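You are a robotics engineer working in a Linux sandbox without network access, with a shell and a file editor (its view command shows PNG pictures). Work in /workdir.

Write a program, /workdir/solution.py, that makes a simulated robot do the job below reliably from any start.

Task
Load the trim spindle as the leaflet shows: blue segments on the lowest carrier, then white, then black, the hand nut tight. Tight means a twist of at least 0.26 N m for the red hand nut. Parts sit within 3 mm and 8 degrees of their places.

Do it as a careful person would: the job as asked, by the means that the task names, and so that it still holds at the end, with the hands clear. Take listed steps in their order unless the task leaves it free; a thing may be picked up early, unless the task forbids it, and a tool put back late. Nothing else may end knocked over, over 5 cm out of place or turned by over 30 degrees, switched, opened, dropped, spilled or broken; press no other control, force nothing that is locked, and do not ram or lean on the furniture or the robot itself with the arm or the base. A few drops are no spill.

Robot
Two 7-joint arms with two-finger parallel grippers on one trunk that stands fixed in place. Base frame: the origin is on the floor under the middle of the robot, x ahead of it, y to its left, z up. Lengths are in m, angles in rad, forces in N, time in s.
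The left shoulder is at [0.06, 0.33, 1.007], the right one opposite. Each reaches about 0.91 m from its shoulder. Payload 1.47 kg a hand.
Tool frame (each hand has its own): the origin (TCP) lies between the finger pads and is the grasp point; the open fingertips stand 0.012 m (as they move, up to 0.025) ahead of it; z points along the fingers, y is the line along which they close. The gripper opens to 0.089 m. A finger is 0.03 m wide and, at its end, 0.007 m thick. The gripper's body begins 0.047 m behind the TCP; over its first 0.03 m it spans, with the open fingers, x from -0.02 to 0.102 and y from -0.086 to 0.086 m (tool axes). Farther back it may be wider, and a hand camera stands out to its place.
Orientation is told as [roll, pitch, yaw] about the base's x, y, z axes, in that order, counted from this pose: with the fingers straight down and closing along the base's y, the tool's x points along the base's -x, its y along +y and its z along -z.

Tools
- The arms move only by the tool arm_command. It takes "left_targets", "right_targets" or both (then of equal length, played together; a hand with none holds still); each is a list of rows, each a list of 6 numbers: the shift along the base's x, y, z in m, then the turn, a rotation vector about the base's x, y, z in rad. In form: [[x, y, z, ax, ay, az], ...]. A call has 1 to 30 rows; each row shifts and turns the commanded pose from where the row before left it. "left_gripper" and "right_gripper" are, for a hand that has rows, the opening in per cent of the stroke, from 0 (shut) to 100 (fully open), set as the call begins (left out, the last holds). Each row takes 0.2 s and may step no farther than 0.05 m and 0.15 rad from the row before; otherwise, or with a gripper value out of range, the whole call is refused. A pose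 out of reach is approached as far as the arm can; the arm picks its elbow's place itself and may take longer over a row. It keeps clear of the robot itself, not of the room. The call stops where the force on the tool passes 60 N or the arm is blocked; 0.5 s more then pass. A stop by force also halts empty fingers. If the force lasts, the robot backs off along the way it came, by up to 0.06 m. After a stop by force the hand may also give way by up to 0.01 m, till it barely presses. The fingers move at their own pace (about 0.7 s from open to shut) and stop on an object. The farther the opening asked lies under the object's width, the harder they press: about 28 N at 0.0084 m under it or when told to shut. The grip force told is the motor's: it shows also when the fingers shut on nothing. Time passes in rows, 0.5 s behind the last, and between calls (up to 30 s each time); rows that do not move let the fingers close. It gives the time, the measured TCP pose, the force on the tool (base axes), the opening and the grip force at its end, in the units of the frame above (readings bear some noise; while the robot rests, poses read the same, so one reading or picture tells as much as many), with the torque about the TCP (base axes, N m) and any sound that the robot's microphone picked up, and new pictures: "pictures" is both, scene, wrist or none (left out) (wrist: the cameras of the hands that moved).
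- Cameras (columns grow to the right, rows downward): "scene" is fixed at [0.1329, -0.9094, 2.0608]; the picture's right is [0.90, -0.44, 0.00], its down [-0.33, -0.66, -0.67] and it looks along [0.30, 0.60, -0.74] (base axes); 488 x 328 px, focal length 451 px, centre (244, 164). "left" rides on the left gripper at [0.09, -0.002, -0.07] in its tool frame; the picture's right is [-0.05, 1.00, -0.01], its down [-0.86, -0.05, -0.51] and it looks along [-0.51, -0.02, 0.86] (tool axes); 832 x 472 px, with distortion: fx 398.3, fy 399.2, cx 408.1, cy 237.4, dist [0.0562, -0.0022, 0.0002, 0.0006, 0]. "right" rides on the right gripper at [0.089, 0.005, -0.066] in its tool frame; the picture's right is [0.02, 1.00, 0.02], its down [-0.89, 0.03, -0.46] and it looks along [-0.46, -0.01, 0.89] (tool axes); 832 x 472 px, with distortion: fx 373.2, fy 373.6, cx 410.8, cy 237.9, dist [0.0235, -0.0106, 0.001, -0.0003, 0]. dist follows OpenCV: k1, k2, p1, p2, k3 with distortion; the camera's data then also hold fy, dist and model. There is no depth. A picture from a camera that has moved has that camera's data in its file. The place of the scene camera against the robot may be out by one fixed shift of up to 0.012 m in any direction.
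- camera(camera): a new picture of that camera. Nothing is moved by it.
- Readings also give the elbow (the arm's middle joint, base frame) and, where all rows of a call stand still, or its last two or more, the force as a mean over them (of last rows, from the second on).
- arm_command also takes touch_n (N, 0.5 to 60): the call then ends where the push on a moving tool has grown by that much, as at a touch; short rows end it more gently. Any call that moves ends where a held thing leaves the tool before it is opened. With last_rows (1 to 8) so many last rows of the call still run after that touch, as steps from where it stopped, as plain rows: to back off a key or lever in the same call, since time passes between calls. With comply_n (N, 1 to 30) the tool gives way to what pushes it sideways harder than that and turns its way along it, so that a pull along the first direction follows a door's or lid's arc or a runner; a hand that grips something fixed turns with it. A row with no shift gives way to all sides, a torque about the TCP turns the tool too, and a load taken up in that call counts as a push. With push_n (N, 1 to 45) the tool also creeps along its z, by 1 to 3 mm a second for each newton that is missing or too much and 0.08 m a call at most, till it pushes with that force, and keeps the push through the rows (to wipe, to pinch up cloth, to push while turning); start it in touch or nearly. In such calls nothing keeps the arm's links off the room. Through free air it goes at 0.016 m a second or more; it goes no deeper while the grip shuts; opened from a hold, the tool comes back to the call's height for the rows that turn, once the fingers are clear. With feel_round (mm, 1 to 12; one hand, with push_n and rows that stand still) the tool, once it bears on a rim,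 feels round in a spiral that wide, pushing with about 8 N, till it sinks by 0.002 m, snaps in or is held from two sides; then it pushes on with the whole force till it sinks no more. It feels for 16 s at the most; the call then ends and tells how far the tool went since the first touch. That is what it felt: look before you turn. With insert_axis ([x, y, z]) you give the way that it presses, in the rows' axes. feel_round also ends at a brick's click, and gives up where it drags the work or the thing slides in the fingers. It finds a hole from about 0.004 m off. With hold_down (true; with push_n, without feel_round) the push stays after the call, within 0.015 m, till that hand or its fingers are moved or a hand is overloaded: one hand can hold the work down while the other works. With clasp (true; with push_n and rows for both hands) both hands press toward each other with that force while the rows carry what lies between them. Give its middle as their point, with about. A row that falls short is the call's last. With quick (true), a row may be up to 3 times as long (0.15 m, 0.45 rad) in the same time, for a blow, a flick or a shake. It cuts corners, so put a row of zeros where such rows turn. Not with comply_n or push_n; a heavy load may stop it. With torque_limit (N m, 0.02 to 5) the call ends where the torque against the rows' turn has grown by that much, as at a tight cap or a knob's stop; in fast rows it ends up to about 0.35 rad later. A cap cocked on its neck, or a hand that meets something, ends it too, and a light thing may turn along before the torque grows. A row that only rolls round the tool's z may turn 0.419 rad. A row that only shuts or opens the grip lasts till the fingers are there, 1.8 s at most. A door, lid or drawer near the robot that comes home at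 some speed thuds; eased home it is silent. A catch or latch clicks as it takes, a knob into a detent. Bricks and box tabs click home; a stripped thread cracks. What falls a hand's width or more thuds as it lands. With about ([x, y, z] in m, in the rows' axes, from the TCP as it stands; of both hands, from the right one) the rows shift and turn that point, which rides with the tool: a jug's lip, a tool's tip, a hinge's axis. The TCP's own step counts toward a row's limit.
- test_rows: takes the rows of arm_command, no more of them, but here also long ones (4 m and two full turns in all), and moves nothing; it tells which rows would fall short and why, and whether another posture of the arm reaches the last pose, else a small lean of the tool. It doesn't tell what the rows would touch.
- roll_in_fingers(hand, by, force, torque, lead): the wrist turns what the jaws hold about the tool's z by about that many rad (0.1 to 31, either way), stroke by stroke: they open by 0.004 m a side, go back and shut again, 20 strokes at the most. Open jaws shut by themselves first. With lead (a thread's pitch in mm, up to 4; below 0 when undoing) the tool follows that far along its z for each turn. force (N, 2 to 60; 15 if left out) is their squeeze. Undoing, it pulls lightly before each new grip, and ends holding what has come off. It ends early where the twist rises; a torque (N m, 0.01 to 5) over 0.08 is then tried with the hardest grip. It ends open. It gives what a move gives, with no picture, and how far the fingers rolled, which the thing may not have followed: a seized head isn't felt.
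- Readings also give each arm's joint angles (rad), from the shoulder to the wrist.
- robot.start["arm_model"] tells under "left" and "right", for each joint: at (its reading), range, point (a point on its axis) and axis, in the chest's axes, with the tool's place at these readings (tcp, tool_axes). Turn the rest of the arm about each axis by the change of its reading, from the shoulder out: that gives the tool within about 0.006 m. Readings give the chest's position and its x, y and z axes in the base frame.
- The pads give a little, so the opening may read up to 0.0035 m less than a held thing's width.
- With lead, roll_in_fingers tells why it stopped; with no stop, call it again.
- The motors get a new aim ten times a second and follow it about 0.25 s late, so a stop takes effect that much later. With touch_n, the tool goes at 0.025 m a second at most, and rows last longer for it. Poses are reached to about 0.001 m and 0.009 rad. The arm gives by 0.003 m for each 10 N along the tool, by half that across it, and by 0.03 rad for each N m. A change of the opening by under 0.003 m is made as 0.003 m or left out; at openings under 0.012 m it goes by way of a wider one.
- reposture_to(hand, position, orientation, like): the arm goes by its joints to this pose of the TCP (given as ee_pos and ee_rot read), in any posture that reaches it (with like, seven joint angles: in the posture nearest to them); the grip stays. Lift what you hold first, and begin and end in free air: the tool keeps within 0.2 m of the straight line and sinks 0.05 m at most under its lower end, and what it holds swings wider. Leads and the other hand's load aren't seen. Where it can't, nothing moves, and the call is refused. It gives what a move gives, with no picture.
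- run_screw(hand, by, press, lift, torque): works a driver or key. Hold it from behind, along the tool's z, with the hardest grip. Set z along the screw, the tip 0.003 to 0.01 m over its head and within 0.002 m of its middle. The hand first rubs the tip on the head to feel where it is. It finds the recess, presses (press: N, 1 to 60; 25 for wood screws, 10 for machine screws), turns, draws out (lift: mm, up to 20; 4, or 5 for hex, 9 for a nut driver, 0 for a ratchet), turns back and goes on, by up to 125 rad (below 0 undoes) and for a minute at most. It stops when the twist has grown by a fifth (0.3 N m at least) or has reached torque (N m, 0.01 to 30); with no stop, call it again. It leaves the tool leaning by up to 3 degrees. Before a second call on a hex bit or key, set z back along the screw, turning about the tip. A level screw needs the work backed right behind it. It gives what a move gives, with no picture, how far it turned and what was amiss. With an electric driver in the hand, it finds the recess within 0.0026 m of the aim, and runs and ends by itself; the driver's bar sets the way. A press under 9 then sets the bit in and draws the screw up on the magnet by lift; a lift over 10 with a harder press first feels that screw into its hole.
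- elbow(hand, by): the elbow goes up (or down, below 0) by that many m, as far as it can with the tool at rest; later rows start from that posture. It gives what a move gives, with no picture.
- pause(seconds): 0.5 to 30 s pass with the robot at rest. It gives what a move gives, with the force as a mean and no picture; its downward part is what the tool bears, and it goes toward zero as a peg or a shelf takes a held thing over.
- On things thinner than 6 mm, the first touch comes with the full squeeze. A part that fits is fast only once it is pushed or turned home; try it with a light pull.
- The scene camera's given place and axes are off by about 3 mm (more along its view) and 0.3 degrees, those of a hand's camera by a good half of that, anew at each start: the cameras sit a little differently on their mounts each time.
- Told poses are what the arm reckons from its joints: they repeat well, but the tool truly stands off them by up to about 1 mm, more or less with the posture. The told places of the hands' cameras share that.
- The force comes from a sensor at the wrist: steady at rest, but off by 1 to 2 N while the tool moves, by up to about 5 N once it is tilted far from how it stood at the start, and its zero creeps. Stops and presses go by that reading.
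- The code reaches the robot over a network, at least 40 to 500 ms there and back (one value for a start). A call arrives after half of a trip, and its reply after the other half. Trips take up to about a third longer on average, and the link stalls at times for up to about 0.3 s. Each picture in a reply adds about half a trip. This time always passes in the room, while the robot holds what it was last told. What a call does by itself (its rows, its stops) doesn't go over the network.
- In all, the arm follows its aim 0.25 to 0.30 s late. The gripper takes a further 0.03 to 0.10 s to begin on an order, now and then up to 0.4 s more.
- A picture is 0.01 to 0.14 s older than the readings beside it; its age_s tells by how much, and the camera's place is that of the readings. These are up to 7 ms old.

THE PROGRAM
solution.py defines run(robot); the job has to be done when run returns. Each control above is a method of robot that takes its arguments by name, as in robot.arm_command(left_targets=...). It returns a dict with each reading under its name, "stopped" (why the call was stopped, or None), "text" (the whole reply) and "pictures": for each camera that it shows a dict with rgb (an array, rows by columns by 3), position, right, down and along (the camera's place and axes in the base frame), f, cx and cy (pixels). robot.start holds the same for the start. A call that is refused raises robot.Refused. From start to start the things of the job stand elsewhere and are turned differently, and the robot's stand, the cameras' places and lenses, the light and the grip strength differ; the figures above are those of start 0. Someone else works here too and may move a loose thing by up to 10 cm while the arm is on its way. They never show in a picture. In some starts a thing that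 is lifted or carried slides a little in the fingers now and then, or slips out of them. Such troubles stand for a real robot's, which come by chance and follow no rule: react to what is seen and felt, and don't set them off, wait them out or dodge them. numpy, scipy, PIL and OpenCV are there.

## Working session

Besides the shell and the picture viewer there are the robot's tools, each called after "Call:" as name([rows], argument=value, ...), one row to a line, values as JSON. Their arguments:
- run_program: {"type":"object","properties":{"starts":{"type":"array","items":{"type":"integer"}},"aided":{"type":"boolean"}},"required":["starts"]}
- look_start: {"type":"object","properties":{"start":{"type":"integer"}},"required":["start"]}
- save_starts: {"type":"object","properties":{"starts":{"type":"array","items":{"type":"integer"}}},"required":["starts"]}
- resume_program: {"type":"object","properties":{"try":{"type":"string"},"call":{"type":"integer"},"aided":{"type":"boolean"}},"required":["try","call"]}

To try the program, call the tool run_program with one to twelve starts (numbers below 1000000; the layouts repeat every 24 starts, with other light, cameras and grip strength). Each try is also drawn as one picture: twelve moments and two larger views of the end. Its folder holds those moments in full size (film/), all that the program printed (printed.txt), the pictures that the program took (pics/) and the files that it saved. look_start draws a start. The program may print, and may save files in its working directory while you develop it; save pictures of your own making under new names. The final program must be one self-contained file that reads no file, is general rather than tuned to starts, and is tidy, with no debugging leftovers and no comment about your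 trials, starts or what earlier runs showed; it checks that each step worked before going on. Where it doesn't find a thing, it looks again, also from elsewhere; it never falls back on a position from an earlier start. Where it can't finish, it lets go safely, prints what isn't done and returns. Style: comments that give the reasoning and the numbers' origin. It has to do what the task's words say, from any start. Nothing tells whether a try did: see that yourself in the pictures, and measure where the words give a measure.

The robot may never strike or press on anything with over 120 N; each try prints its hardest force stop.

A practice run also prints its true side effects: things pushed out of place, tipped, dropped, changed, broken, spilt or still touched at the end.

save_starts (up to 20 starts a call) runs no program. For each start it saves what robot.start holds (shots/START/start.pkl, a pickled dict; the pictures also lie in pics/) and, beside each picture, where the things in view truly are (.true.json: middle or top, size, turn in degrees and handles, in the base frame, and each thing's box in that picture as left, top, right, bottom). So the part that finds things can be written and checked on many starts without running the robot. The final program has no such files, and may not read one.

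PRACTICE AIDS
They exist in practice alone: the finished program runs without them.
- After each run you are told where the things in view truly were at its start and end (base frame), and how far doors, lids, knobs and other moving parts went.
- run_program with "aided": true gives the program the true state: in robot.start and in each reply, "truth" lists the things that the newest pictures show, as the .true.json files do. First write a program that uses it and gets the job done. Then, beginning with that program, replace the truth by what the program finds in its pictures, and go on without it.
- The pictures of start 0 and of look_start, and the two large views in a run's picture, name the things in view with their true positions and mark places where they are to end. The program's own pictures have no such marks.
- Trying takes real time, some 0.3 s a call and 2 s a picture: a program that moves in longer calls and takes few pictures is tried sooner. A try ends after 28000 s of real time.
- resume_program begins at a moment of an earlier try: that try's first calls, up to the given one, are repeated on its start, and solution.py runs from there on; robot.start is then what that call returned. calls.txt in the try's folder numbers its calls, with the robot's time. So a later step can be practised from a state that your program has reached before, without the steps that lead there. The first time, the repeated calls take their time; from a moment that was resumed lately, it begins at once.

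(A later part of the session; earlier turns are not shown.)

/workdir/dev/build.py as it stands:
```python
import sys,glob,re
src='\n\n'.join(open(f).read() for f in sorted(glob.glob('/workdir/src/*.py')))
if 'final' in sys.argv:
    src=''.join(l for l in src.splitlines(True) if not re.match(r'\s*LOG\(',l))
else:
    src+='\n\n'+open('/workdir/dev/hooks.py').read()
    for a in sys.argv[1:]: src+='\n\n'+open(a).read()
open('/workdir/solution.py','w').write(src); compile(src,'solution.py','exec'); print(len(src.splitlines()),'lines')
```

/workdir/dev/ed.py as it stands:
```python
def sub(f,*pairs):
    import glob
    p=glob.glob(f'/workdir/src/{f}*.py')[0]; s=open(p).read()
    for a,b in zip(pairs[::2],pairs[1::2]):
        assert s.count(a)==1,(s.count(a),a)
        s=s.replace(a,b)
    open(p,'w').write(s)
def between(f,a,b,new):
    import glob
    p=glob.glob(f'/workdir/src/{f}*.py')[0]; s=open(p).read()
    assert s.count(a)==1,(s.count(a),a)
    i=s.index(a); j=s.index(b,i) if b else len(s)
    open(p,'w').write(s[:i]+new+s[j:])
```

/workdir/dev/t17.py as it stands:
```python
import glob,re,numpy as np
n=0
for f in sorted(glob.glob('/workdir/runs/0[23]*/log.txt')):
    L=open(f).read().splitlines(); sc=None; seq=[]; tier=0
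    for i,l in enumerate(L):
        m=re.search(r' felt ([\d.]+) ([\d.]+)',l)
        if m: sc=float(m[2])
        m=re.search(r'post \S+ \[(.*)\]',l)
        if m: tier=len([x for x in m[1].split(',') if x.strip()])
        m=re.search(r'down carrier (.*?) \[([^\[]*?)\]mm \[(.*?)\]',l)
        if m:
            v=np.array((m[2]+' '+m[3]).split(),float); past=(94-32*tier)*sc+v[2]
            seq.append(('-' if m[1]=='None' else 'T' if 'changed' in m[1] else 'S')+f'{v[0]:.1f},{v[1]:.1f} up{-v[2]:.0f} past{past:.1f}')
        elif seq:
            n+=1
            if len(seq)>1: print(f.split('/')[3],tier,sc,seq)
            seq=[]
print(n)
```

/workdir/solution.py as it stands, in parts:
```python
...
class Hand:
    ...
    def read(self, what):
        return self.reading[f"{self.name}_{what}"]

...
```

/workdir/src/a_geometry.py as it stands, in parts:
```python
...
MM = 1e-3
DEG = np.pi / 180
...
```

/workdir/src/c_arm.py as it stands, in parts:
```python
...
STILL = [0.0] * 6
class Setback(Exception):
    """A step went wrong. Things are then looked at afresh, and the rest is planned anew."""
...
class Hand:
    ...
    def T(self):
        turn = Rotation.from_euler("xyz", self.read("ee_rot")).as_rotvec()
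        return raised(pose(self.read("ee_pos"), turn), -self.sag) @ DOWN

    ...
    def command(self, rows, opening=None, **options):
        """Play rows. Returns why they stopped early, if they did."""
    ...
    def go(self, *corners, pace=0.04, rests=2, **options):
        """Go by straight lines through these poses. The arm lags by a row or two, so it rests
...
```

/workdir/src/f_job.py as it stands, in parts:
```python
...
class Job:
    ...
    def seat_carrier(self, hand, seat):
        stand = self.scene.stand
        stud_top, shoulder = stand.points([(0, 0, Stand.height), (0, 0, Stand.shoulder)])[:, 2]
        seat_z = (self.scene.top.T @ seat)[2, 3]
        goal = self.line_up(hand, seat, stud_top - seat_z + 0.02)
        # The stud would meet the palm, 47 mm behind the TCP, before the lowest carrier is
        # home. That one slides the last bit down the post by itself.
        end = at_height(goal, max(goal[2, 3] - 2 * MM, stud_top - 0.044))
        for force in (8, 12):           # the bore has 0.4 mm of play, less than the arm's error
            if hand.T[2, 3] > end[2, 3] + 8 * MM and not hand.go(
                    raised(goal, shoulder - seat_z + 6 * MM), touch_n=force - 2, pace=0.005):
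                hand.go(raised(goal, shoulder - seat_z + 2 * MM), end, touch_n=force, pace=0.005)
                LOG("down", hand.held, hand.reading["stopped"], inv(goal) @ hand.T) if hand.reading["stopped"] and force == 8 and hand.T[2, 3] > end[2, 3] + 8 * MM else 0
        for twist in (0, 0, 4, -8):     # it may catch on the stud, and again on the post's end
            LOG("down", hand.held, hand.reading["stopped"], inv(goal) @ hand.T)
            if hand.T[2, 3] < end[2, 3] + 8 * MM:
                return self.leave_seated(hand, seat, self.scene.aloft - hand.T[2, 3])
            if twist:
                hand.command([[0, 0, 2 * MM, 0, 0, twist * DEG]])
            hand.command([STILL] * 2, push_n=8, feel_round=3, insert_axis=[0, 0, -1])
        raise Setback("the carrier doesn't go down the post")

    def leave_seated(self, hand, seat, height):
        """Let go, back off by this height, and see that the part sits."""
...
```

View /workdir/dev/m1.png

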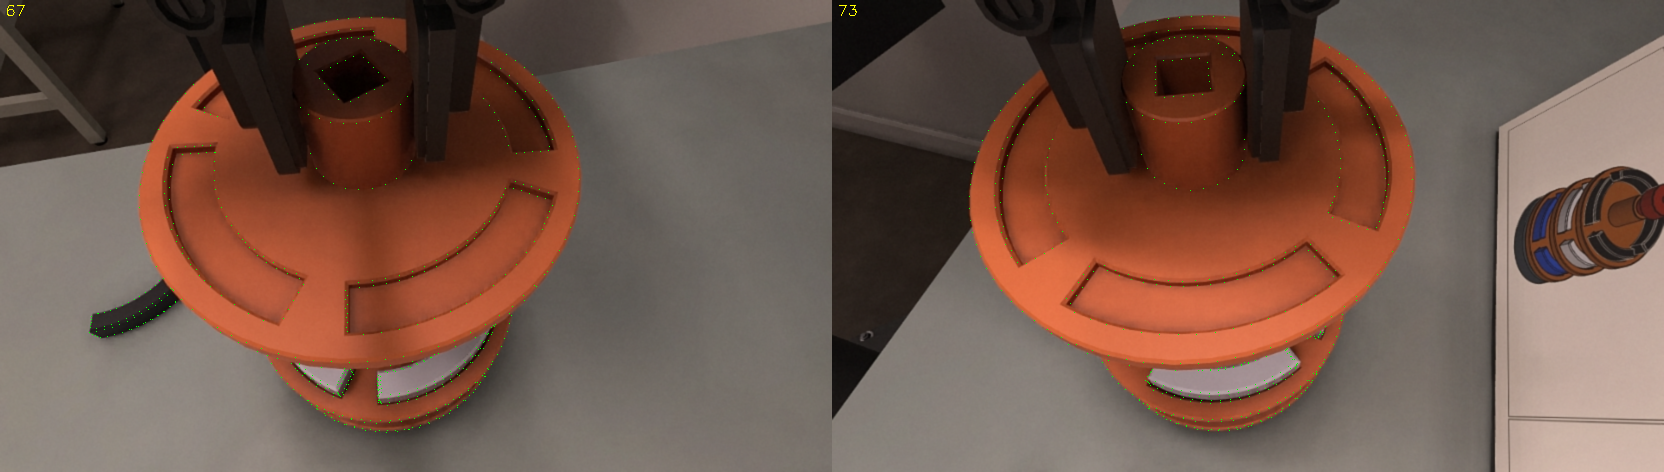

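```bash
cd /workdir/dev; python t17.py | grep -E "^03|^[0-9]+$" | cut -c1-260; cat > e1.py <<'E'
from ed import *
sub('f',
'''            if hand.T[2, 3] < end[2, 3] + 8 * MM:
                return self.leave_seated(hand, seat, self.scene.aloft - hand.T[2, 3])
            if twist:
                hand.command([[0, 0, 2 * MM, 0, 0, twist * DEG]])
            hand.command([STILL] * 2, push_n=8, feel_round=3, insert_axis=[0, 0, -1])
        raise Setback("the carrier doesn't go down the post")
''',
'''            if hand.T[2, 3] < down:
                break
            if twist:
                hand.command([[0, 0, 2 * MM, 0, 0, twist * DEG]])
            hand.command([STILL] * 2, push_n=8, feel_round=3, insert_axis=[0, 0, -1])
        if hand.T[2, 3] > down:
            raise Setback("the carrier doesn't go down the post")
        self.leave_seated(hand, seat, self.scene.aloft - hand.T[2, 3])
''',
'''            if hand.T[2, 3] > end[2, 3] + 8 * MM and not hand.go(
''','''            if hand.T[2, 3] > down and not hand.go(
''',
'''        for force in (8, 12):  ''','''        down = end[2, 3] + 8 * MM
        for force in (8, 12):  ''')
E
python e1.py; cd ..; python dev/build.py; sed -n '/def seat_carrier/,/def leave_seated/p' src/f_job.py
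```

```text
030_start34 0 1.05 ['T0.2,-0.8 up94 past5.0', 'S-0.4,-1.2 up29 past70.1']
030_start35 1 1.011 ['T0.1,0.2 up58 past4.2', 'S-0.3,0.1 up-0 past63.1']
030_start36 2 0.9895 ['T-0.0,0.1 up26 past3.3', 'S-1.0,-0.4 up-1 past30.5']
030_start38 2 0.9414 ['T2.2,-0.5 up24 past4.1', '-0.2,2.4 up19 past9.6', 'S-1.2,7.5 up13 past15.2', '--0.9,7.1 up-1 past29.6']
031_start41 1 1.009 ['T-0.1,0.9 up59 past3.8', 'S-3.2,0.7 up-0 past63.1']
032_start31 0 0.9375 ['T0.1,-0.1 up85 past2.9', 'S-0.7,-0.3 up19 past69.1']
032_start41 2 1.011 ['T-0.3,0.1 up26 past3.8', 'S-3.5,2.6 up-0 past30.3']
032_start50 2 1.031 ['T1.2,-0.6 up26 past4.7', '-0.2,0.3 up22 past8.8', 'S-0.0,1.3 up13 past18.1', 'S-0.5,-1.3 up11 past19.7']
032_start50 2 1.031 ['T-0.1,0.2 up28 past3.0', 'S-1.4,1.0 up28 past3.2', 'S-0.5,0.5 up-0 past31.4']
033_start31 1 0.9381 ['T-0.5,-0.2 up55 past3.2', 'T-0.5,-0.5 up-0 past58.5']
033_start31 2 0.9381 ['T-0.2,-0.7 up24 past4.6', 'T-0.2,-0.6 up24 past4.3', 'S-1.6,-0.9 up-1 past29.1']
033_start37 1 0.924 ['T-0.3,-0.2 up53 past4.0', '--0.2,0.3 up-1 past57.9']
033_start41 1 1.011 ['T1.3,-0.0 up60 past3.1', 'T1.4,0.7 up59 past3.6', 'S0.5,0.8 up-1 past63.3']
033_start41 2 1.011 ['T0.3,-0.0 up26 past3.9', '--0.2,0.1 up-0 past30.5']
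033_start50 2 1.028 ['T1.7,-0.3 up27 past4.1', 'T1.4,-0.4 up27 past3.8', 'S1.9,0.2 up24 past7.0', 'S2.2,0.1 up18 past12.4', 'S0.4,-0.8 up17 past14.1']
033_start50 2 1.028 ['T0.2,-0.5 up28 past3.1', 'T-0.1,0.3 up26 past4.8', 'S-1.6,1.1 up-1 past31.7']
033_start54 0 1.017 ['T0.5,1.0 up92 past3.5', 'T0.5,1.1 up92 past3.5', '--0.4,1.1 up26 past69.9']
033_start54 2 1.017 ['T0.5,0.6 up27 past3.9', 'T0.2,0.2 up28 past3.0', 'S0.8,0.8 up-0 past30.6']
151
2255 lines
    def seat_carrier(self, hand, seat):
        stand = self.scene.stand
        stud_top, shoulder = stand.points([(0, 0, Stand.height), (0, 0, Stand.shoulder)])[:, 2]
        seat_z = (self.scene.top.T @ seat)[2, 3]
        goal = self.line_up(hand, seat, stud_top - seat_z + 0.02)
        # The stud would meet the palm, 47 mm behind the TCP, before the lowest carrier is
        # home. That one slides the last bit down the post by itself.
        end = at_height(goal, max(goal[2, 3] - 2 * MM, stud_top - 0.044))
        down = end[2, 3] + 8 * MM
        for force in (8, 12):           # the bore has 0.4 mm of play, less than the arm's error
            if hand.T[2, 3] > down and not hand.go(
                    raised(goal, shoulder - seat_z + 6 * MM), touch_n=force - 2, pace=0.005):
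                hand.go(raised(goal, shoulder - seat_z + 2 * MM), end, touch_n=force, pace=0.005)
                LOG("down", hand.held, hand.reading["stopped"], inv(goal) @ hand.T) if hand.reading["stopped"] and force == 8 and hand.T[2, 3] > end[2, 3] + 8 * MM else 0
        for twist in (0, 0, 4, -8):     # it may catch on the stud, and again on the post's end
            LOG("down", hand.held, hand.reading["stopped"], inv(goal) @ hand.T)
            if hand.T[2, 3] < down:
                break
            if twist:
                hand.command([[0, 0, 2 * MM, 0, 0, twist * DEG]])
            hand.command([STILL] * 2, push_n=8, feel_round=3, insert_axis=[0, 0, -1])
        if hand.T[2, 3] > down:
            raise Setback("the carrier doesn't go down the post")
        self.leave_seated(hand, seat, self.scene.aloft - hand.T[2, 3])

    def leave_seated(self, hand, seat, height):
```

```bash
cd /workdir; python dev/build.py; python -c "import ast;ast.parse(open('solution.py').read())"; grep -c "clear_place" solution.py; ls runs | tail -3
```

```text
2255 lines
2
033_start52
033_start53
033_start54
```

Call:
run_program(starts=[53,56,57,58,59,60,62,63], aided=true)

```text
start 53: the program ran to its end; ended at 1406 s after 459 calls; force stops 0; side effects: none; picture: runs/034_start53/film.png
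truly, at the start (base frame, m): spindle stand middle [0.685, -0.061, 0.797], turned -97.0 degrees; trim carrier middle [0.634, 0.115, 0.749], turned -84.0 degrees; blue trim segment middle [0.542, -0.229, 0.739], turned 77.0 degrees; blue trim segment middle [0.566, -0.388, 0.739], turned -92.0 degrees; blue trim segment middle [0.688, -0.175, 0.739], turned -98.0 degrees; blue trim segment middle [0.726, -0.18, 0.739], turned -87.0 degrees; trim carrier middle [0.782, 0.118, 0.749], turned -106.0 degrees; white trim segment middle [0.534, -0.071, 0.739], turned 66.0 degrees; white trim segment middle [0.58, -0.261, 0.739], turned -97.0 degrees; white trim segment middle [0.643, -0.271, 0.739], turned -104.0 degrees; white trim segment middle [0.745, -0.402, 0.739], turned -73.0 degrees; trim carrier middle [0.822, 0.283, 0.749], turned -118.0 degrees; black trim segment middle [0.491, -0.274, 0.739], turned -108.0 degrees; black trim segment middle [0.624, -0.376, 0.739], turned 84.0 degrees; black trim segment middle [0.558, -0.14, 0.739], turned 78.0 degrees; black trim segment middle [0.718, -0.294, 0.739], turned -121.0 degrees
truly, at the end (base frame, m): spindle stand middle [0.601, -0.127, 0.797], turned -124.0 degrees; trim carrier middle [0.601, -0.127, 0.765], turned -123.0 degrees; trim carrier middle [0.601, -0.127, 0.798], turned -124.0 degrees; white trim segment middle [0.564, -0.102, 0.792], turned 57.0 degrees; trim carrier middle [0.601, -0.127, 0.831], turned -123.0 degrees; black trim segment middle [0.577, -0.165, 0.825], turned 147.0 degrees; black trim segment middle [0.563, -0.102, 0.825], turned 57.0 degrees; black trim segment middle [0.626, -0.089, 0.825], turned -32.0 degrees; black trim segment middle [0.639, -0.152, 0.825], turned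 -123.0 degrees; red hand nut middle [0.601, -0.127, 0.857], turned -148.0 degrees; runner block middle [0.511, -0.448, 0.743], turned -115.0 degrees; end stop middle [0.606, -0.479, 0.743], turned -72.0 degrees; cavity insert middle [0.551, -0.585, 0.744], turned -9.0 degrees
The spindle is loaded and its nut is tight.

start 56: the program ran to its end; ended at 1785 s after 627 calls; force stops 0; side effects: none; picture: runs/034_start56/film.png
truly, at the start (base frame, m): spindle stand middle [0.728, 0.13, 0.808], turned -74.0 degrees; trim carrier middle [0.592, 0.279, 0.758], turned -81.0 degrees; blue trim segment middle [0.705, -0.211, 0.748], turned 80.0 degrees; blue trim segment middle [0.538, 0.117, 0.748], turned -146.0 degrees; blue trim segment middle [0.677, 0.022, 0.748], turned -63.0 degrees; blue trim segment middle [0.77, 0.009, 0.748], turned -89.0 degrees; trim carrier middle [0.726, 0.35, 0.758], turned -75.0 degrees; white trim segment middle [0.601, -0.201, 0.748], turned -100.0 degrees; white trim segment middle [0.558, -0.082, 0.748], turned -100.0 degrees; white trim segment middle [0.653, -0.238, 0.748], turned -69.0 degrees; white trim segment middle [0.786, -0.09, 0.748], turned -91.0 degrees; trim carrier middle [0.642, 0.506, 0.758], turned -80.0 degrees; black trim segment middle [0.607, 0.01, 0.748], turned 68.0 degrees; black trim segment middle [0.708, -0.06, 0.748], turned -89.0 degrees; black trim segment middle [0.624, 0.134, 0.748], turned 61.0 degrees; black trim segment middle [0.801, -0.187, 0.748], turned -126.0 degrees
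truly, at the end (base frame, m): spindle stand middle [0.626, 0.162, 0.808], turned -62.0 degrees; trim carrier middle [0.626, 0.162, 0.775], turned -63.0 degrees; blue trim segment middle [0.584, 0.141, 0.769], turned 117.0 degrees; blue trim segment middle [0.647, 0.119, 0.769], turned -153.0 degrees; trim carrier middle [0.626, 0.162, 0.809], turned -151.0 degrees; white trim segment middle [0.649, 0.121, 0.803], turned -150.0 degrees; white trim segment middle [0.585, 0.139, 0.803], turned 118.0 degrees; trim carrier middle [0.626, 0.162, 0.843], turned -152.0 degrees; black trim segment middle [0.584, 0.139, 0.837], turned 119.0 degrees; black trim segment middle [0.668, 0.185, 0.837], turned -62.0 degrees; black trim segment middle [0.603, 0.204, 0.837], turned 28.0 degrees; black trim segment middle [0.649, 0.12, 0.837], turned -152.0 degrees; red hand nut middle [0.626, 0.162, 0.871], turned -27.0 degrees; runner block middle [0.585, -0.306, 0.751], turned -116.0 degrees
Setback: the stand is not where it was.
Setback: the stand is not where it was.
Setback: the stand is not where it was.
Setback: the stand is not where it was.
Setback: the stand is not where it was.
Setback: the stand is not where it was.
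Setback: the stand has been moved.
Setback: the fingers met something on their way to the carrier.
Setback: the nut slipped out of the fingers.
The spindle is loaded and its nut is tight.

start 57: the program ran to its end; ended at 1171 s after 433 calls; force stops 0; side effects: none; picture: runs/034_start57/film.png
truly, at the start (base frame, m): spindle stand middle [0.683, 0.178, 0.813], turned -56.0 degrees; trim carrier middle [0.537, 0.339, 0.766], turned -95.0 degrees; blue trim segment middle [0.623, -0.172, 0.756], turned 114.0 degrees; blue trim segment middle [0.706, -0.053, 0.756], turned -67.0 degrees; blue trim segment middle [0.783, -0.026, 0.756], turned 75.0 degrees; blue trim segment middle [0.729, 0.071, 0.756], turned -87.0 degrees; trim carrier middle [0.711, 0.342, 0.766], turned -86.0 degrees; white trim segment middle [0.519, 0.13, 0.756], turned 87.0 degrees; white trim segment middle [0.693, 0.046, 0.756], turned -73.0 degrees; white trim segment middle [0.578, 0.085, 0.756], turned -79.0 degrees; white trim segment middle [0.744, -0.11, 0.756], turned -94.0 degrees; trim carrier middle [0.734, 0.543, 0.766], turned -105.0 degrees; black trim segment middle [0.548, -0.058, 0.756], turned -61.0 degrees; black trim segment middle [0.599, -0.024, 0.756], turned -93.0 degrees; black trim segment middle [0.651, -0.045, 0.756], turned 113.0 degrees; black trim segment middle [0.836, -0.122, 0.756], turned -103.0 degrees
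truly, at the end (base frame, m): spindle stand middle [0.637, 0.191, 0.813], turned -56.0 degrees; trim carrier middle [0.637, 0.191, 0.782], turned -145.0 degrees; blue trim segment middle [0.6, 0.164, 0.776], turned 125.0 degrees; trim carrier middle [0.637, 0.19, 0.814], turned -56.0 degrees; white trim segment middle [0.6, 0.165, 0.809], turned 124.0 degrees; white trim segment middle [0.662, 0.154, 0.809], turned -146.0 degrees; trim carrier middle [0.638, 0.191, 0.847], turned -146.0 degrees; black trim segment middle [0.675, 0.216, 0.841], turned -56.0 degrees; black trim segment middle [0.663, 0.153, 0.841], turned -146.0 degrees; black trim segment middle [0.6, 0.166, 0.841], turned 124.0 degrees; black trim segment middle [0.613, 0.228, 0.841], turned 34.0 degrees; red hand nut middle [0.637, 0.191, 0.873], turned 166.0 degrees; runner block middle [0.608, -0.261, 0.761], turned -124.0 degrees; end stop middle [0.685, -0.304, 0.76], turned -74.0 degrees
Setback: it found no way there; nothing moved.
The spindle is loaded and its nut is tight.

start 58: the program ran to its end; ended at 1327 s after 424 calls; force stops 0; side effects: none; picture: runs/034_start58/film.png
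truly, at the start (base frame, m): spindle stand middle [0.714, 0.076, 0.804], turned -120.0 degrees; trim carrier middle [0.576, 0.248, 0.755], turned -101.0 degrees; blue trim segment middle [0.658, -0.12, 0.745], turned 103.0 degrees; blue trim segment middle [0.5, -0.137, 0.745], turned 89.0 degrees; blue trim segment middle [0.529, -0.284, 0.745], turned 105.0 degrees; blue trim segment middle [0.528, 0.036, 0.745], turned -82.0 degrees; trim carrier middle [0.739, 0.243, 0.755], turned -85.0 degrees; white trim segment middle [0.608, -0.064, 0.745], turned 71.0 degrees; white trim segment middle [0.597, -0.168, 0.745], turned -72.0 degrees; white trim segment middle [0.778, -0.061, 0.745], turned 95.0 degrees; white trim segment middle [0.742, -0.146, 0.745], turned -137.0 degrees; trim carrier middle [0.702, 0.432, 0.755], turned -130.0 degrees; black trim segment middle [0.708, -0.04, 0.745], turned 94.0 degrees; black trim segment middle [0.595, -0.254, 0.745], turned -85.0 degrees; black trim segment middle [0.684, -0.246, 0.745], turned -71.0 degrees; black trim segment middle [0.811, -0.196, 0.745], turned -74.0 degrees
truly, at the end (base frame, m): spindle stand middle [0.597, 0.11, 0.804], turned -143.0 degrees; trim carrier middle [0.597, 0.11, 0.771], turned -141.0 degrees; blue trim segment middle [0.56, 0.08, 0.766], turned 129.0 degrees; blue trim segment middle [0.568, 0.146, 0.766], turned 39.0 degrees; blue trim segment middle [0.627, 0.074, 0.766], turned -140.0 degrees; trim carrier middle [0.596, 0.109, 0.805], turned -143.0 degrees; white trim segment middle [0.568, 0.146, 0.799], turned 38.0 degrees; white trim segment middle [0.625, 0.073, 0.799], turned -143.0 degrees; white trim segment middle [0.559, 0.081, 0.799], turned 128.0 degrees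; trim carrier middle [0.597, 0.109, 0.839], turned -144.0 degrees; black trim segment middle [0.559, 0.082, 0.833], turned 126.0 degrees; black trim segment middle [0.624, 0.072, 0.833], turned -144.0 degrees; black trim segment middle [0.569, 0.147, 0.833], turned 36.0 degrees; black trim segment middle [0.634, 0.137, 0.833], turned -53.0 degrees; red hand nut middle [0.597, 0.11, 0.866], turned -138.0 degrees; runner block middle [0.594, -0.365, 0.748], turned -51.0 degrees
The spindle is loaded and its nut is tight.

start 59: the program ran to its end; ended at 1258 s after 416 calls; force stops 0; side effects: none; picture: runs/034_start59/film.png
truly, at the start (base frame, m): spindle stand middle [0.719, 0.183, 0.803], turned -82.0 degrees; trim carrier middle [0.544, 0.257, 0.755], turned -97.0 degrees; blue trim segment middle [0.725, -0.033, 0.745], turned 61.0 degrees; blue trim segment middle [0.802, -0.093, 0.745], turned -125.0 degrees; blue trim segment middle [0.699, -0.184, 0.745], turned 132.0 degrees; blue trim segment middle [0.684, -0.092, 0.745], turned 129.0 degrees; trim carrier middle [0.704, 0.364, 0.755], turned -75.0 degrees; white trim segment middle [0.586, -0.067, 0.745], turned -86.0 degrees; white trim segment middle [0.742, 0.041, 0.745], turned -117.0 degrees; white trim segment middle [0.642, -0.207, 0.745], turned -58.0 degrees; white trim segment middle [0.532, 0.0, 0.745], turned 127.0 degrees; trim carrier middle [0.602, 0.497, 0.755], turned -59.0 degrees; black trim segment middle [0.545, -0.131, 0.745], turned -93.0 degrees; black trim segment middle [0.607, 0.053, 0.745], turned -90.0 degrees; black trim segment middle [0.663, 0.033, 0.745], turned 90.0 degrees; black trim segment middle [0.616, 0.135, 0.745], turned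 117.0 degrees
truly, at the end (base frame, m): spindle stand middle [0.641, 0.228, 0.803], turned -58.0 degrees; trim carrier middle [0.641, 0.228, 0.771], turned -146.0 degrees; blue trim segment middle [0.603, 0.203, 0.766], turned 123.0 degrees; trim carrier middle [0.64, 0.228, 0.804], turned -58.0 degrees; white trim segment middle [0.665, 0.19, 0.798], turned -147.0 degrees; trim carrier middle [0.641, 0.228, 0.836], turned -58.0 degrees; black trim segment middle [0.678, 0.251, 0.831], turned -58.0 degrees; black trim segment middle [0.664, 0.19, 0.831], turned -147.0 degrees; black trim segment middle [0.603, 0.204, 0.831], turned 122.0 degrees; black trim segment middle [0.617, 0.265, 0.831], turned 32.0 degrees; red hand nut middle [0.641, 0.228, 0.863], turned 175.0 degrees; runner block middle [0.605, -0.336, 0.75], turned -119.0 degrees
The spindle is loaded and its nut is tight.

start 60: the program ran to its end; ended at 1184 s after 417 calls; force stops 0; side effects: none; picture: runs/034_start60/film.png
truly, at the start (base frame, m): spindle stand middle [0.676, 0.219, 0.795], turned -79.0 degrees; trim carrier middle [0.555, 0.33, 0.749], turned -98.0 degrees; blue trim segment middle [0.568, 0.121, 0.739], turned -69.0 degrees; blue trim segment middle [0.627, 0.061, 0.739], turned -81.0 degrees; blue trim segment middle [0.523, 0.059, 0.739], turned 64.0 degrees; blue trim segment middle [0.7, 0.041, 0.739], turned 104.0 degrees; trim carrier middle [0.706, 0.4, 0.749], turned -102.0 degrees; white trim segment middle [0.841, -0.052, 0.739], turned 97.0 degrees; white trim segment middle [0.539, -0.114, 0.739], turned 116.0 degrees; white trim segment middle [0.72, -0.16, 0.739], turned 126.0 degrees; white trim segment middle [0.652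, -0.04, 0.739], turned -62.0 degrees; trim carrier middle [0.733, 0.545, 0.749], turned -35.0 degrees; black trim segment middle [0.733, 0.07, 0.739], turned 88.0 degrees; black trim segment middle [0.594, -0.167, 0.739], turned -53.0 degrees; black trim segment middle [0.754, -0.022, 0.739], turned 38.0 degrees; black trim segment middle [0.586, -0.019, 0.739], turned 93.0 degrees
truly, at the end (base frame, m): spindle stand middle [0.649, 0.226, 0.795], turned -56.0 degrees; trim carrier middle [0.649, 0.226, 0.765], turned -144.0 degrees; blue trim segment middle [0.674, 0.19, 0.759], turned -144.0 degrees; blue trim segment middle [0.613, 0.199, 0.759], turned 126.0 degrees; trim carrier middle [0.649, 0.226, 0.796], turned -146.0 degrees; white trim segment middle [0.612, 0.201, 0.791], turned 124.0 degrees; white trim segment middle [0.674, 0.189, 0.791], turned -145.0 degrees; trim carrier middle [0.649, 0.226, 0.828], turned -56.0 degrees; black trim segment middle [0.673, 0.19, 0.823], turned -146.0 degrees; black trim segment middle [0.685, 0.25, 0.823], turned -56.0 degrees; black trim segment middle [0.624, 0.261, 0.823], turned 35.0 degrees; black trim segment middle [0.612, 0.201, 0.823], turned 124.0 degrees; red hand nut middle [0.649, 0.226, 0.854], turned 97.0 degrees; bench cleaner bottle middle [0.522, 0.646, 0.845], turned -100.0 degrees
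Setback: the white segment slipped out of the fingers.
The spindle is loaded and its nut is tight.

start 62: the program ran to its end; ended at 1092 s after 413 calls; force stops 0; side effects: none; picture: runs/034_start62/film.png
truly, at the start (base frame, m): spindle stand middle [0.609, 0.269, 0.8], turned -59.0 degrees; trim carrier middle [0.497, 0.411, 0.755], turned -63.0 degrees; blue trim segment middle [0.739, 0.138, 0.746], turned -83.0 degrees; blue trim segment middle [0.549, 0.073, 0.746], turned 71.0 degrees; blue trim segment middle [0.61, -0.043, 0.746], turned -79.0 degrees; blue trim segment middle [0.672, 0.049, 0.746], turned 84.0 degrees; trim carrier middle [0.66, 0.433, 0.755], turned -67.0 degrees; white trim segment middle [0.716, 0.265, 0.746], turned 113.0 degrees; white trim segment middle [0.515, 0.128, 0.746], turned 95.0 degrees; white trim segment middle [0.615, 0.057, 0.746], turned -110.0 degrees; white trim segment middle [0.731, 0.044, 0.746], turned 97.0 degrees; trim carrier middle [0.453, 0.581, 0.755], turned -49.0 degrees; black trim segment middle [0.784, 0.044, 0.746], turned 64.0 degrees; black trim segment middle [0.662, -0.108, 0.746], turned -99.0 degrees; black trim segment middle [0.708, -0.02, 0.746], turned -60.0 degrees; black trim segment middle [0.675, 0.184, 0.746], turned -51.0 degrees
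truly, at the end (base frame, m): spindle stand middle [0.606, 0.278, 0.8], turned -91.0 degrees; trim carrier middle [0.606, 0.277, 0.801], turned -91.0 degrees; blue trim segment middle [0.604, 0.235, 0.765], turned 178.0 degrees; trim carrier middle [0.606, 0.277, 0.77], turned -92.0 degrees; white trim segment middle [0.605, 0.235, 0.795], turned 179.0 degrees; trim carrier middle [0.606, 0.277, 0.831], turned -91.0 degrees; black trim segment middle [0.564, 0.278, 0.826], turned 89.0 degrees; black trim segment middle [0.607, 0.319, 0.826], turned -2.0 degrees; black trim segment middle [0.648, 0.276, 0.826], turned -92.0 degrees; black trim segment middle [0.605, 0.235, 0.826], turned 179.0 degrees; red hand nut middle [0.606, 0.278, 0.855], turned 23.0 degrees; runner block middle [0.637, -0.246, 0.752], turned -130.0 degrees
The spindle is loaded and its nut is tight.

start 63: the program ran to its end; ended at 1265 s after 412 calls; force stops 0; side effects: none; picture: runs/034_start63/film.png
truly, at the start (base frame, m): spindle stand middle [0.681, 0.165, 0.802], turned -100.0 degrees; trim carrier middle [0.572, 0.332, 0.754], turned -106.0 degrees; blue trim segment middle [0.519, -0.001, 0.745], turned -79.0 degrees; blue trim segment middle [0.789, -0.19, 0.745], turned 105.0 degrees; blue trim segment middle [0.756, 0.055, 0.745], turned 137.0 degrees; blue trim segment middle [0.783, -0.111, 0.745], turned 84.0 degrees; trim carrier middle [0.721, 0.306, 0.754], turned -94.0 degrees; white trim segment middle [0.587, -0.108, 0.745], turned -109.0 degrees; white trim segment middle [0.637, -0.064, 0.745], turned -85.0 degrees; white trim segment middle [0.584, 0.002, 0.745], turned 85.0 degrees; white trim segment middle [0.741, -0.226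, 0.745], turned -98.0 degrees; trim carrier middle [0.677, 0.488, 0.754], turned -123.0 degrees; black trim segment middle [0.52, -0.15, 0.745], turned -83.0 degrees; black trim segment middle [0.645, -0.203, 0.745], turned -106.0 degrees; black trim segment middle [0.691, -0.072, 0.745], turned -87.0 degrees; black trim segment middle [0.68, 0.038, 0.745], turned -89.0 degrees
truly, at the end (base frame, m): spindle stand middle [0.626, 0.196, 0.802], turned -73.0 degrees; trim carrier middle [0.626, 0.195, 0.803], turned -73.0 degrees; trim carrier middle [0.625, 0.196, 0.771], turned -74.0 degrees; trim carrier middle [0.626, 0.196, 0.836], turned -163.0 degrees; black trim segment middle [0.669, 0.209, 0.83], turned -73.0 degrees; black trim segment middle [0.583, 0.182, 0.83], turned 107.0 degrees; black trim segment middle [0.613, 0.238, 0.83], turned 17.0 degrees; black trim segment middle [0.64, 0.153, 0.83], turned -163.0 degrees; red hand nut middle [0.626, 0.196, 0.862], turned 154.0 degrees; runner block middle [0.621, -0.297, 0.749], turned -145.0 degrees
The spindle is loaded and its nut is tight.
```

```bash
cd /workdir/dev; sed -n 1,45p ../runs/034_start56/log.txt | cut -c1-170; echo; grep -B6 -A6 "no way" ../runs/034_start57/log.txt | cut -c1-170; grep -B3 -A3 REFUSED ../runs/034_start57/calls_log.txt | cut -c1-330; sed -n '/def confirm/,/def take/p' ../src/f_job.py
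```

```text
  43.5 v7 tri 0.7414 1.061 []
  70.8 v10 mount 54 7 [-1.2  1.4  2.1]mm [ 0.1 -0.  -0. ]deg 0.8732 0.2145 [ 0.51 -0.02 -0.42]
 103.3 v13 mount 46 6 [-1.3  0.8 -0.3]mm [0.1 0.  0.2]deg 0.7512 0.2617 [ 0.13 -0.06 -0.15]
 103.3 v13 felt 0.7408 1.064 -0.0001
 103.3 v13 MOVE blue segment at [0.537, 0.116] -56 left lean 0 w 67 tw 0 -> [0.552, 0.018] -26
 117.8 v14 way 22 0.1002 [50 50 50 50 50 50 50 50]
 124.0 v15 held blue segment [0.6  0.62] [ 1.1  0.4 -0.3]mm [ 0.5 -1.7 -0. ]deg
 129.2 v15 MOVE black segment at [0.624, 0.134] 151 left lean 0 w 67 tw 0 -> [0.584, 0.402] 151
 140.0 v16 way 32 0.2981 [74 93 76 66 66 66 66 66 50 50 50]
 157.2 v17 held black segment [0.47 0.45] [-0.9  0.1 -0.4]mm [-0.   0.3  0.3]deg
 162.3 v17 MOVE stand at [0.728, 0.129] 13 left lean -20 w 13 tw 0 -> [0.616, 0.138] 25
 190.3 v18 MOVE stand at [0.682, 0.136] 23 left lean 0 w 13 tw 0 -> [0.608, 0.138] 23
 193.6 v19 PRINT Setback: the stand is not where it was.
 201.0 v20 MOVE stand at [0.704, 0.144] 25 left lean 0 w 13 tw 0 -> [0.616, 0.138] 25
 230.3 v21 MOVE stand at [0.677, 0.142] 25 left lean 0 w 13 tw 0 -> [0.616, 0.138] 25
 233.3 v22 PRINT Setback: the stand is not where it was.
 240.7 v23 MOVE stand at [0.687, 0.148] 24 left lean 0 w 13 tw 0 -> [0.616, 0.138] 24
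 270.3 v24 short [4.6 0.8 2.4]mm [0. 0. 0.]deg
 271.2 v24 MOVE stand at [0.652, 0.14] 25 left lean 0 w 13 tw 0 -> [0.616, 0.138] 25
 274.1 v25 PRINT Setback: the stand is not where it was.
 281.4 v26 MOVE stand at [0.674, 0.15] 25 left lean 0 w 13 tw 0 -> [0.616, 0.138] 25
 312.8 v27 short [5.5 0.4 2.9]mm [-0.3  0.7  0.3]deg
 313.8 v27 MOVE stand at [0.648, 0.146] 26 left lean 0 w 13 tw 0 -> [0.616, 0.138] 26
 316.8 v28 PRINT Setback: the stand is not where it was.
 324.2 v29 MOVE stand at [0.66, 0.153] 24 left lean 0 w 13 tw 0 -> [0.608, 0.138] 24
 353.9 v30 short [ 4.9 -0.6  0.9]mm [-0.5  0.4  0.6]deg
 354.9 v30 MOVE stand at [0.64, 0.146] 26 left lean 0 w 13 tw 0 -> [0.616, 0.138] 26
 357.7 v31 PRINT Setback: the stand is not where it was.
 364.7 v32 MOVE stand at [0.652, 0.152] 26 left lean 0 w 13 tw 0 -> [0.616, 0.138] 26
 393.6 v33 short [6.3 0.9 1.8]mm [-0.4  0.4  0.5]deg
 394.5 v33 MOVE stand at [0.641, 0.148] 27 left lean 0 w 13 tw 0 -> [0.616, 0.138] 27
 397.4 v34 PRINT Setback: the stand is not where it was.
 404.8 v35 MOVE stand at [0.65, 0.152] 28 left lean 0 w 13 tw 0 -> [0.616, 0.138] 28
 434.5 v36 short [12.6 -0.4 10. ]mm [-0.2  0.1  0.1]deg
 438.8 v37 track 0.1733 [ 0.9 -1.1  0.2]mm [ 0.  0. -0.]deg
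 438.8 v37 PRINT Setback: the stand has been moved.
 477.8 v39 track 0.4884 [ 0.  -1.  -0.1]mm [ 0.  0. -0.]deg
 482.5 v40 track 0.5413 [-0.1  0.2  0.1]mm [0. 0. 0.]deg
 482.5 v40 post 0.3392 []
 482.5 v40 MOVE carrier at [0.591, 0.279] 9 left lean 0 w 32 tw 0 SEAT
 521.6 v41 PRINT Setback: the fingers met something on their way to the carrier.
 545.4 v45 examine carrier [np.float64(0.58), np.float64(0.58)] [541.3 272.3 740.6]mm [0.2 0.  9.5]deg
 545.4 v45 MOVE stand at [0.64, 0.151] 28 left lean 0 w 13 tw 0 -> [0.624, 0.162] 28
 584.5 v47 track 0.5404 [-0.3 -1.2 -0.1]mm [ 0.  0. -0.]deg
 589.1 v48 track 0.4675 [0.5 0.  0.1]mm [0. 0. 0.]deg

 428.7 v40 held blue segment [0.54 0.51] [ 0.5  0.3 -0.1]mm [ 0.1 -0.2  0.4]deg
 428.7 v40 track 0.4787 [-1.1 -0.7 -0.4]mm [0.  0.  0.2]deg
 433.1 v40 down blue segment True [-0.1 -0.5 -0.2]mm [-0.   0.1 -0. ]deg
 435.0 v41 track 0.6353 [-0.3 -0.3  0.2]mm [ 0.   0.  -0.2]deg
 435.0 v41 seated blue segment 0.6972 [-0.2  0.4 -0. ]mm [ 0.2 -1.1 -0.1]deg
 436.7 v41 splayed left
 438.0 v41 PRINT Setback: it found no way there; nothing moved.
 448.4 v43 track 0.5953 [1.4 0.1 0.7]mm [0. 0. 0.]deg
 453.1 v44 track 0.5862 [-0.8 -0.5  0.2]mm [0. 0. 0.]deg
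 453.1 v44 post 0.6083 [np.float64(-0.6)]
 453.1 v44 seated blue segment 0.5374 [ 0.3 -0.2  1.8]mm [-0.3 -2.2 -0.2]deg
 453.1 v44 seated blue segment 0.5746 [-0.6 -0.1  0.8]mm [1.2 4.1 0.5]deg
 453.1 v44 seated blue segment 0.4991 [-0.4 -0.4  1. ]mm [ 0.1  2.4 -0.6]deg
185 435.0 arm {'left_targets': '1x[0.0, 0.0, 30.0, 0.0, -0.0, 0.0]'} -> [592.7 159.8 825. ] [ 0.1 -9.2 35. ] F[0.3, 0.5, -0.7] T[-0.07, 0.02, -0.01] E[0.27, 0.41, 1.2] Q[-0.57, 0.76, 1.1, 1.88, -0.99, 1.02, -1.56] w0.0716 g0.0 
187 436.7 arm {'left_targets': '3x[0.0, 0.0, 91.4, 0.0, -0.0, 0.0]'} -> [592.7 159.8 916.6] [ 0.  -9.2 35. ] F[0.4, 0.8, -1.0] T[-0.1, 0.03, 0.0] E[0.24, 0.41, 1.23] Q[-0.66, 0.65, 1.25, 1.81, -0.84, 1.17, -1.66] w0.0716 g0.0 
188 438.0 arm {'left_targets': '3x[-33.2, 22.3, 80.0, 0.0, 0.0, 0.0]'} -> [559. 182. 996.] [-0.1 -9.3 34.9] F[0.2, 0.7, -0.8] T[-0.1, 0.02, -0.01] E[0.19, 0.41, 1.26] Q[-0.94, 0.49, 1.52, 1.85, -0.67, 1.26, -1.77] w0.0716 g0.0 
189 reposture_to {} REFUSED it found no way there; nothing moved
190 442.9 arm {'left_gripper': 100.0, 'left_targets': '21x[-1.9, 138.0, 37.8, -51.7, -28.8, 134.9]'} -> [ 557.6  320.1 1034.3] [  0.   29.7 180. ] F[0.0, 0.8, -1.0] T[-0.1, -0.09, -0.07] E[0.04, 0.44, 1.28] Q[-2.13, 0.46, 2.24, 2.3, -0.64, 0.68, 0.48] w0.0883 g0.1 
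192 448.4 arm {'left_gripper': 100.0, 'left_targets': '12x[98.2, -134.2, -117.9, 2.6, 29.7, -9.7]'} -> [655.8 186.3 916.1] [  0.    0.4 169.9] F[0.3, 0.5, -0.6] T[-0.07, 0.05, 0.0] E[0.23, 0.19, 1.21] Q[-2.28, -0.7, 2.26, 1.46, 0.55, 1.24, -0.26] w0.0883 g0.1 
194 453.1 arm {'left_gripper': 100.0, 'left_targets': '18x[-23.2, -16.6, 0.3, 0.4, 0.3, -90.1]'} -> [633.1 169.7 916.6] [ 0.1 -0.2 79.8] F[0.6, 0.2, -0.8] T[-0.03, 0.09, 0.01] E[0.22, 0.22, 1.24] Q[-2.37, -0.55, 2.51, 1.56, 0.34, 1.16, -1.68] w0.0883 g0.0 
    def confirm(self, part, view):
        """See that a part still is where the plan has it, and find its place exactly."""
        scene, planned, colour = self.scene, part.T, part.colour
        scene.observe(view)
        seen = part.at(part.T)
        others = [other for other in [scene.stand, *scene.stack] if other is not part]
        if part in scene.loose and fit_upright(seen, [view.keener()], others) < CONFIRMED:
            scene.loose.remove(part)
        if (part not in scene.parts or part.colour != colour or apart(seen.T, planned) > 6 * MM
                or abs(yaw_of(inv(planned) @ seen.T)) > 8 * DEG):
            raise Setback(f"the {part} is not where it was")
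        part.T = seen.T

    def take(self, move):
```

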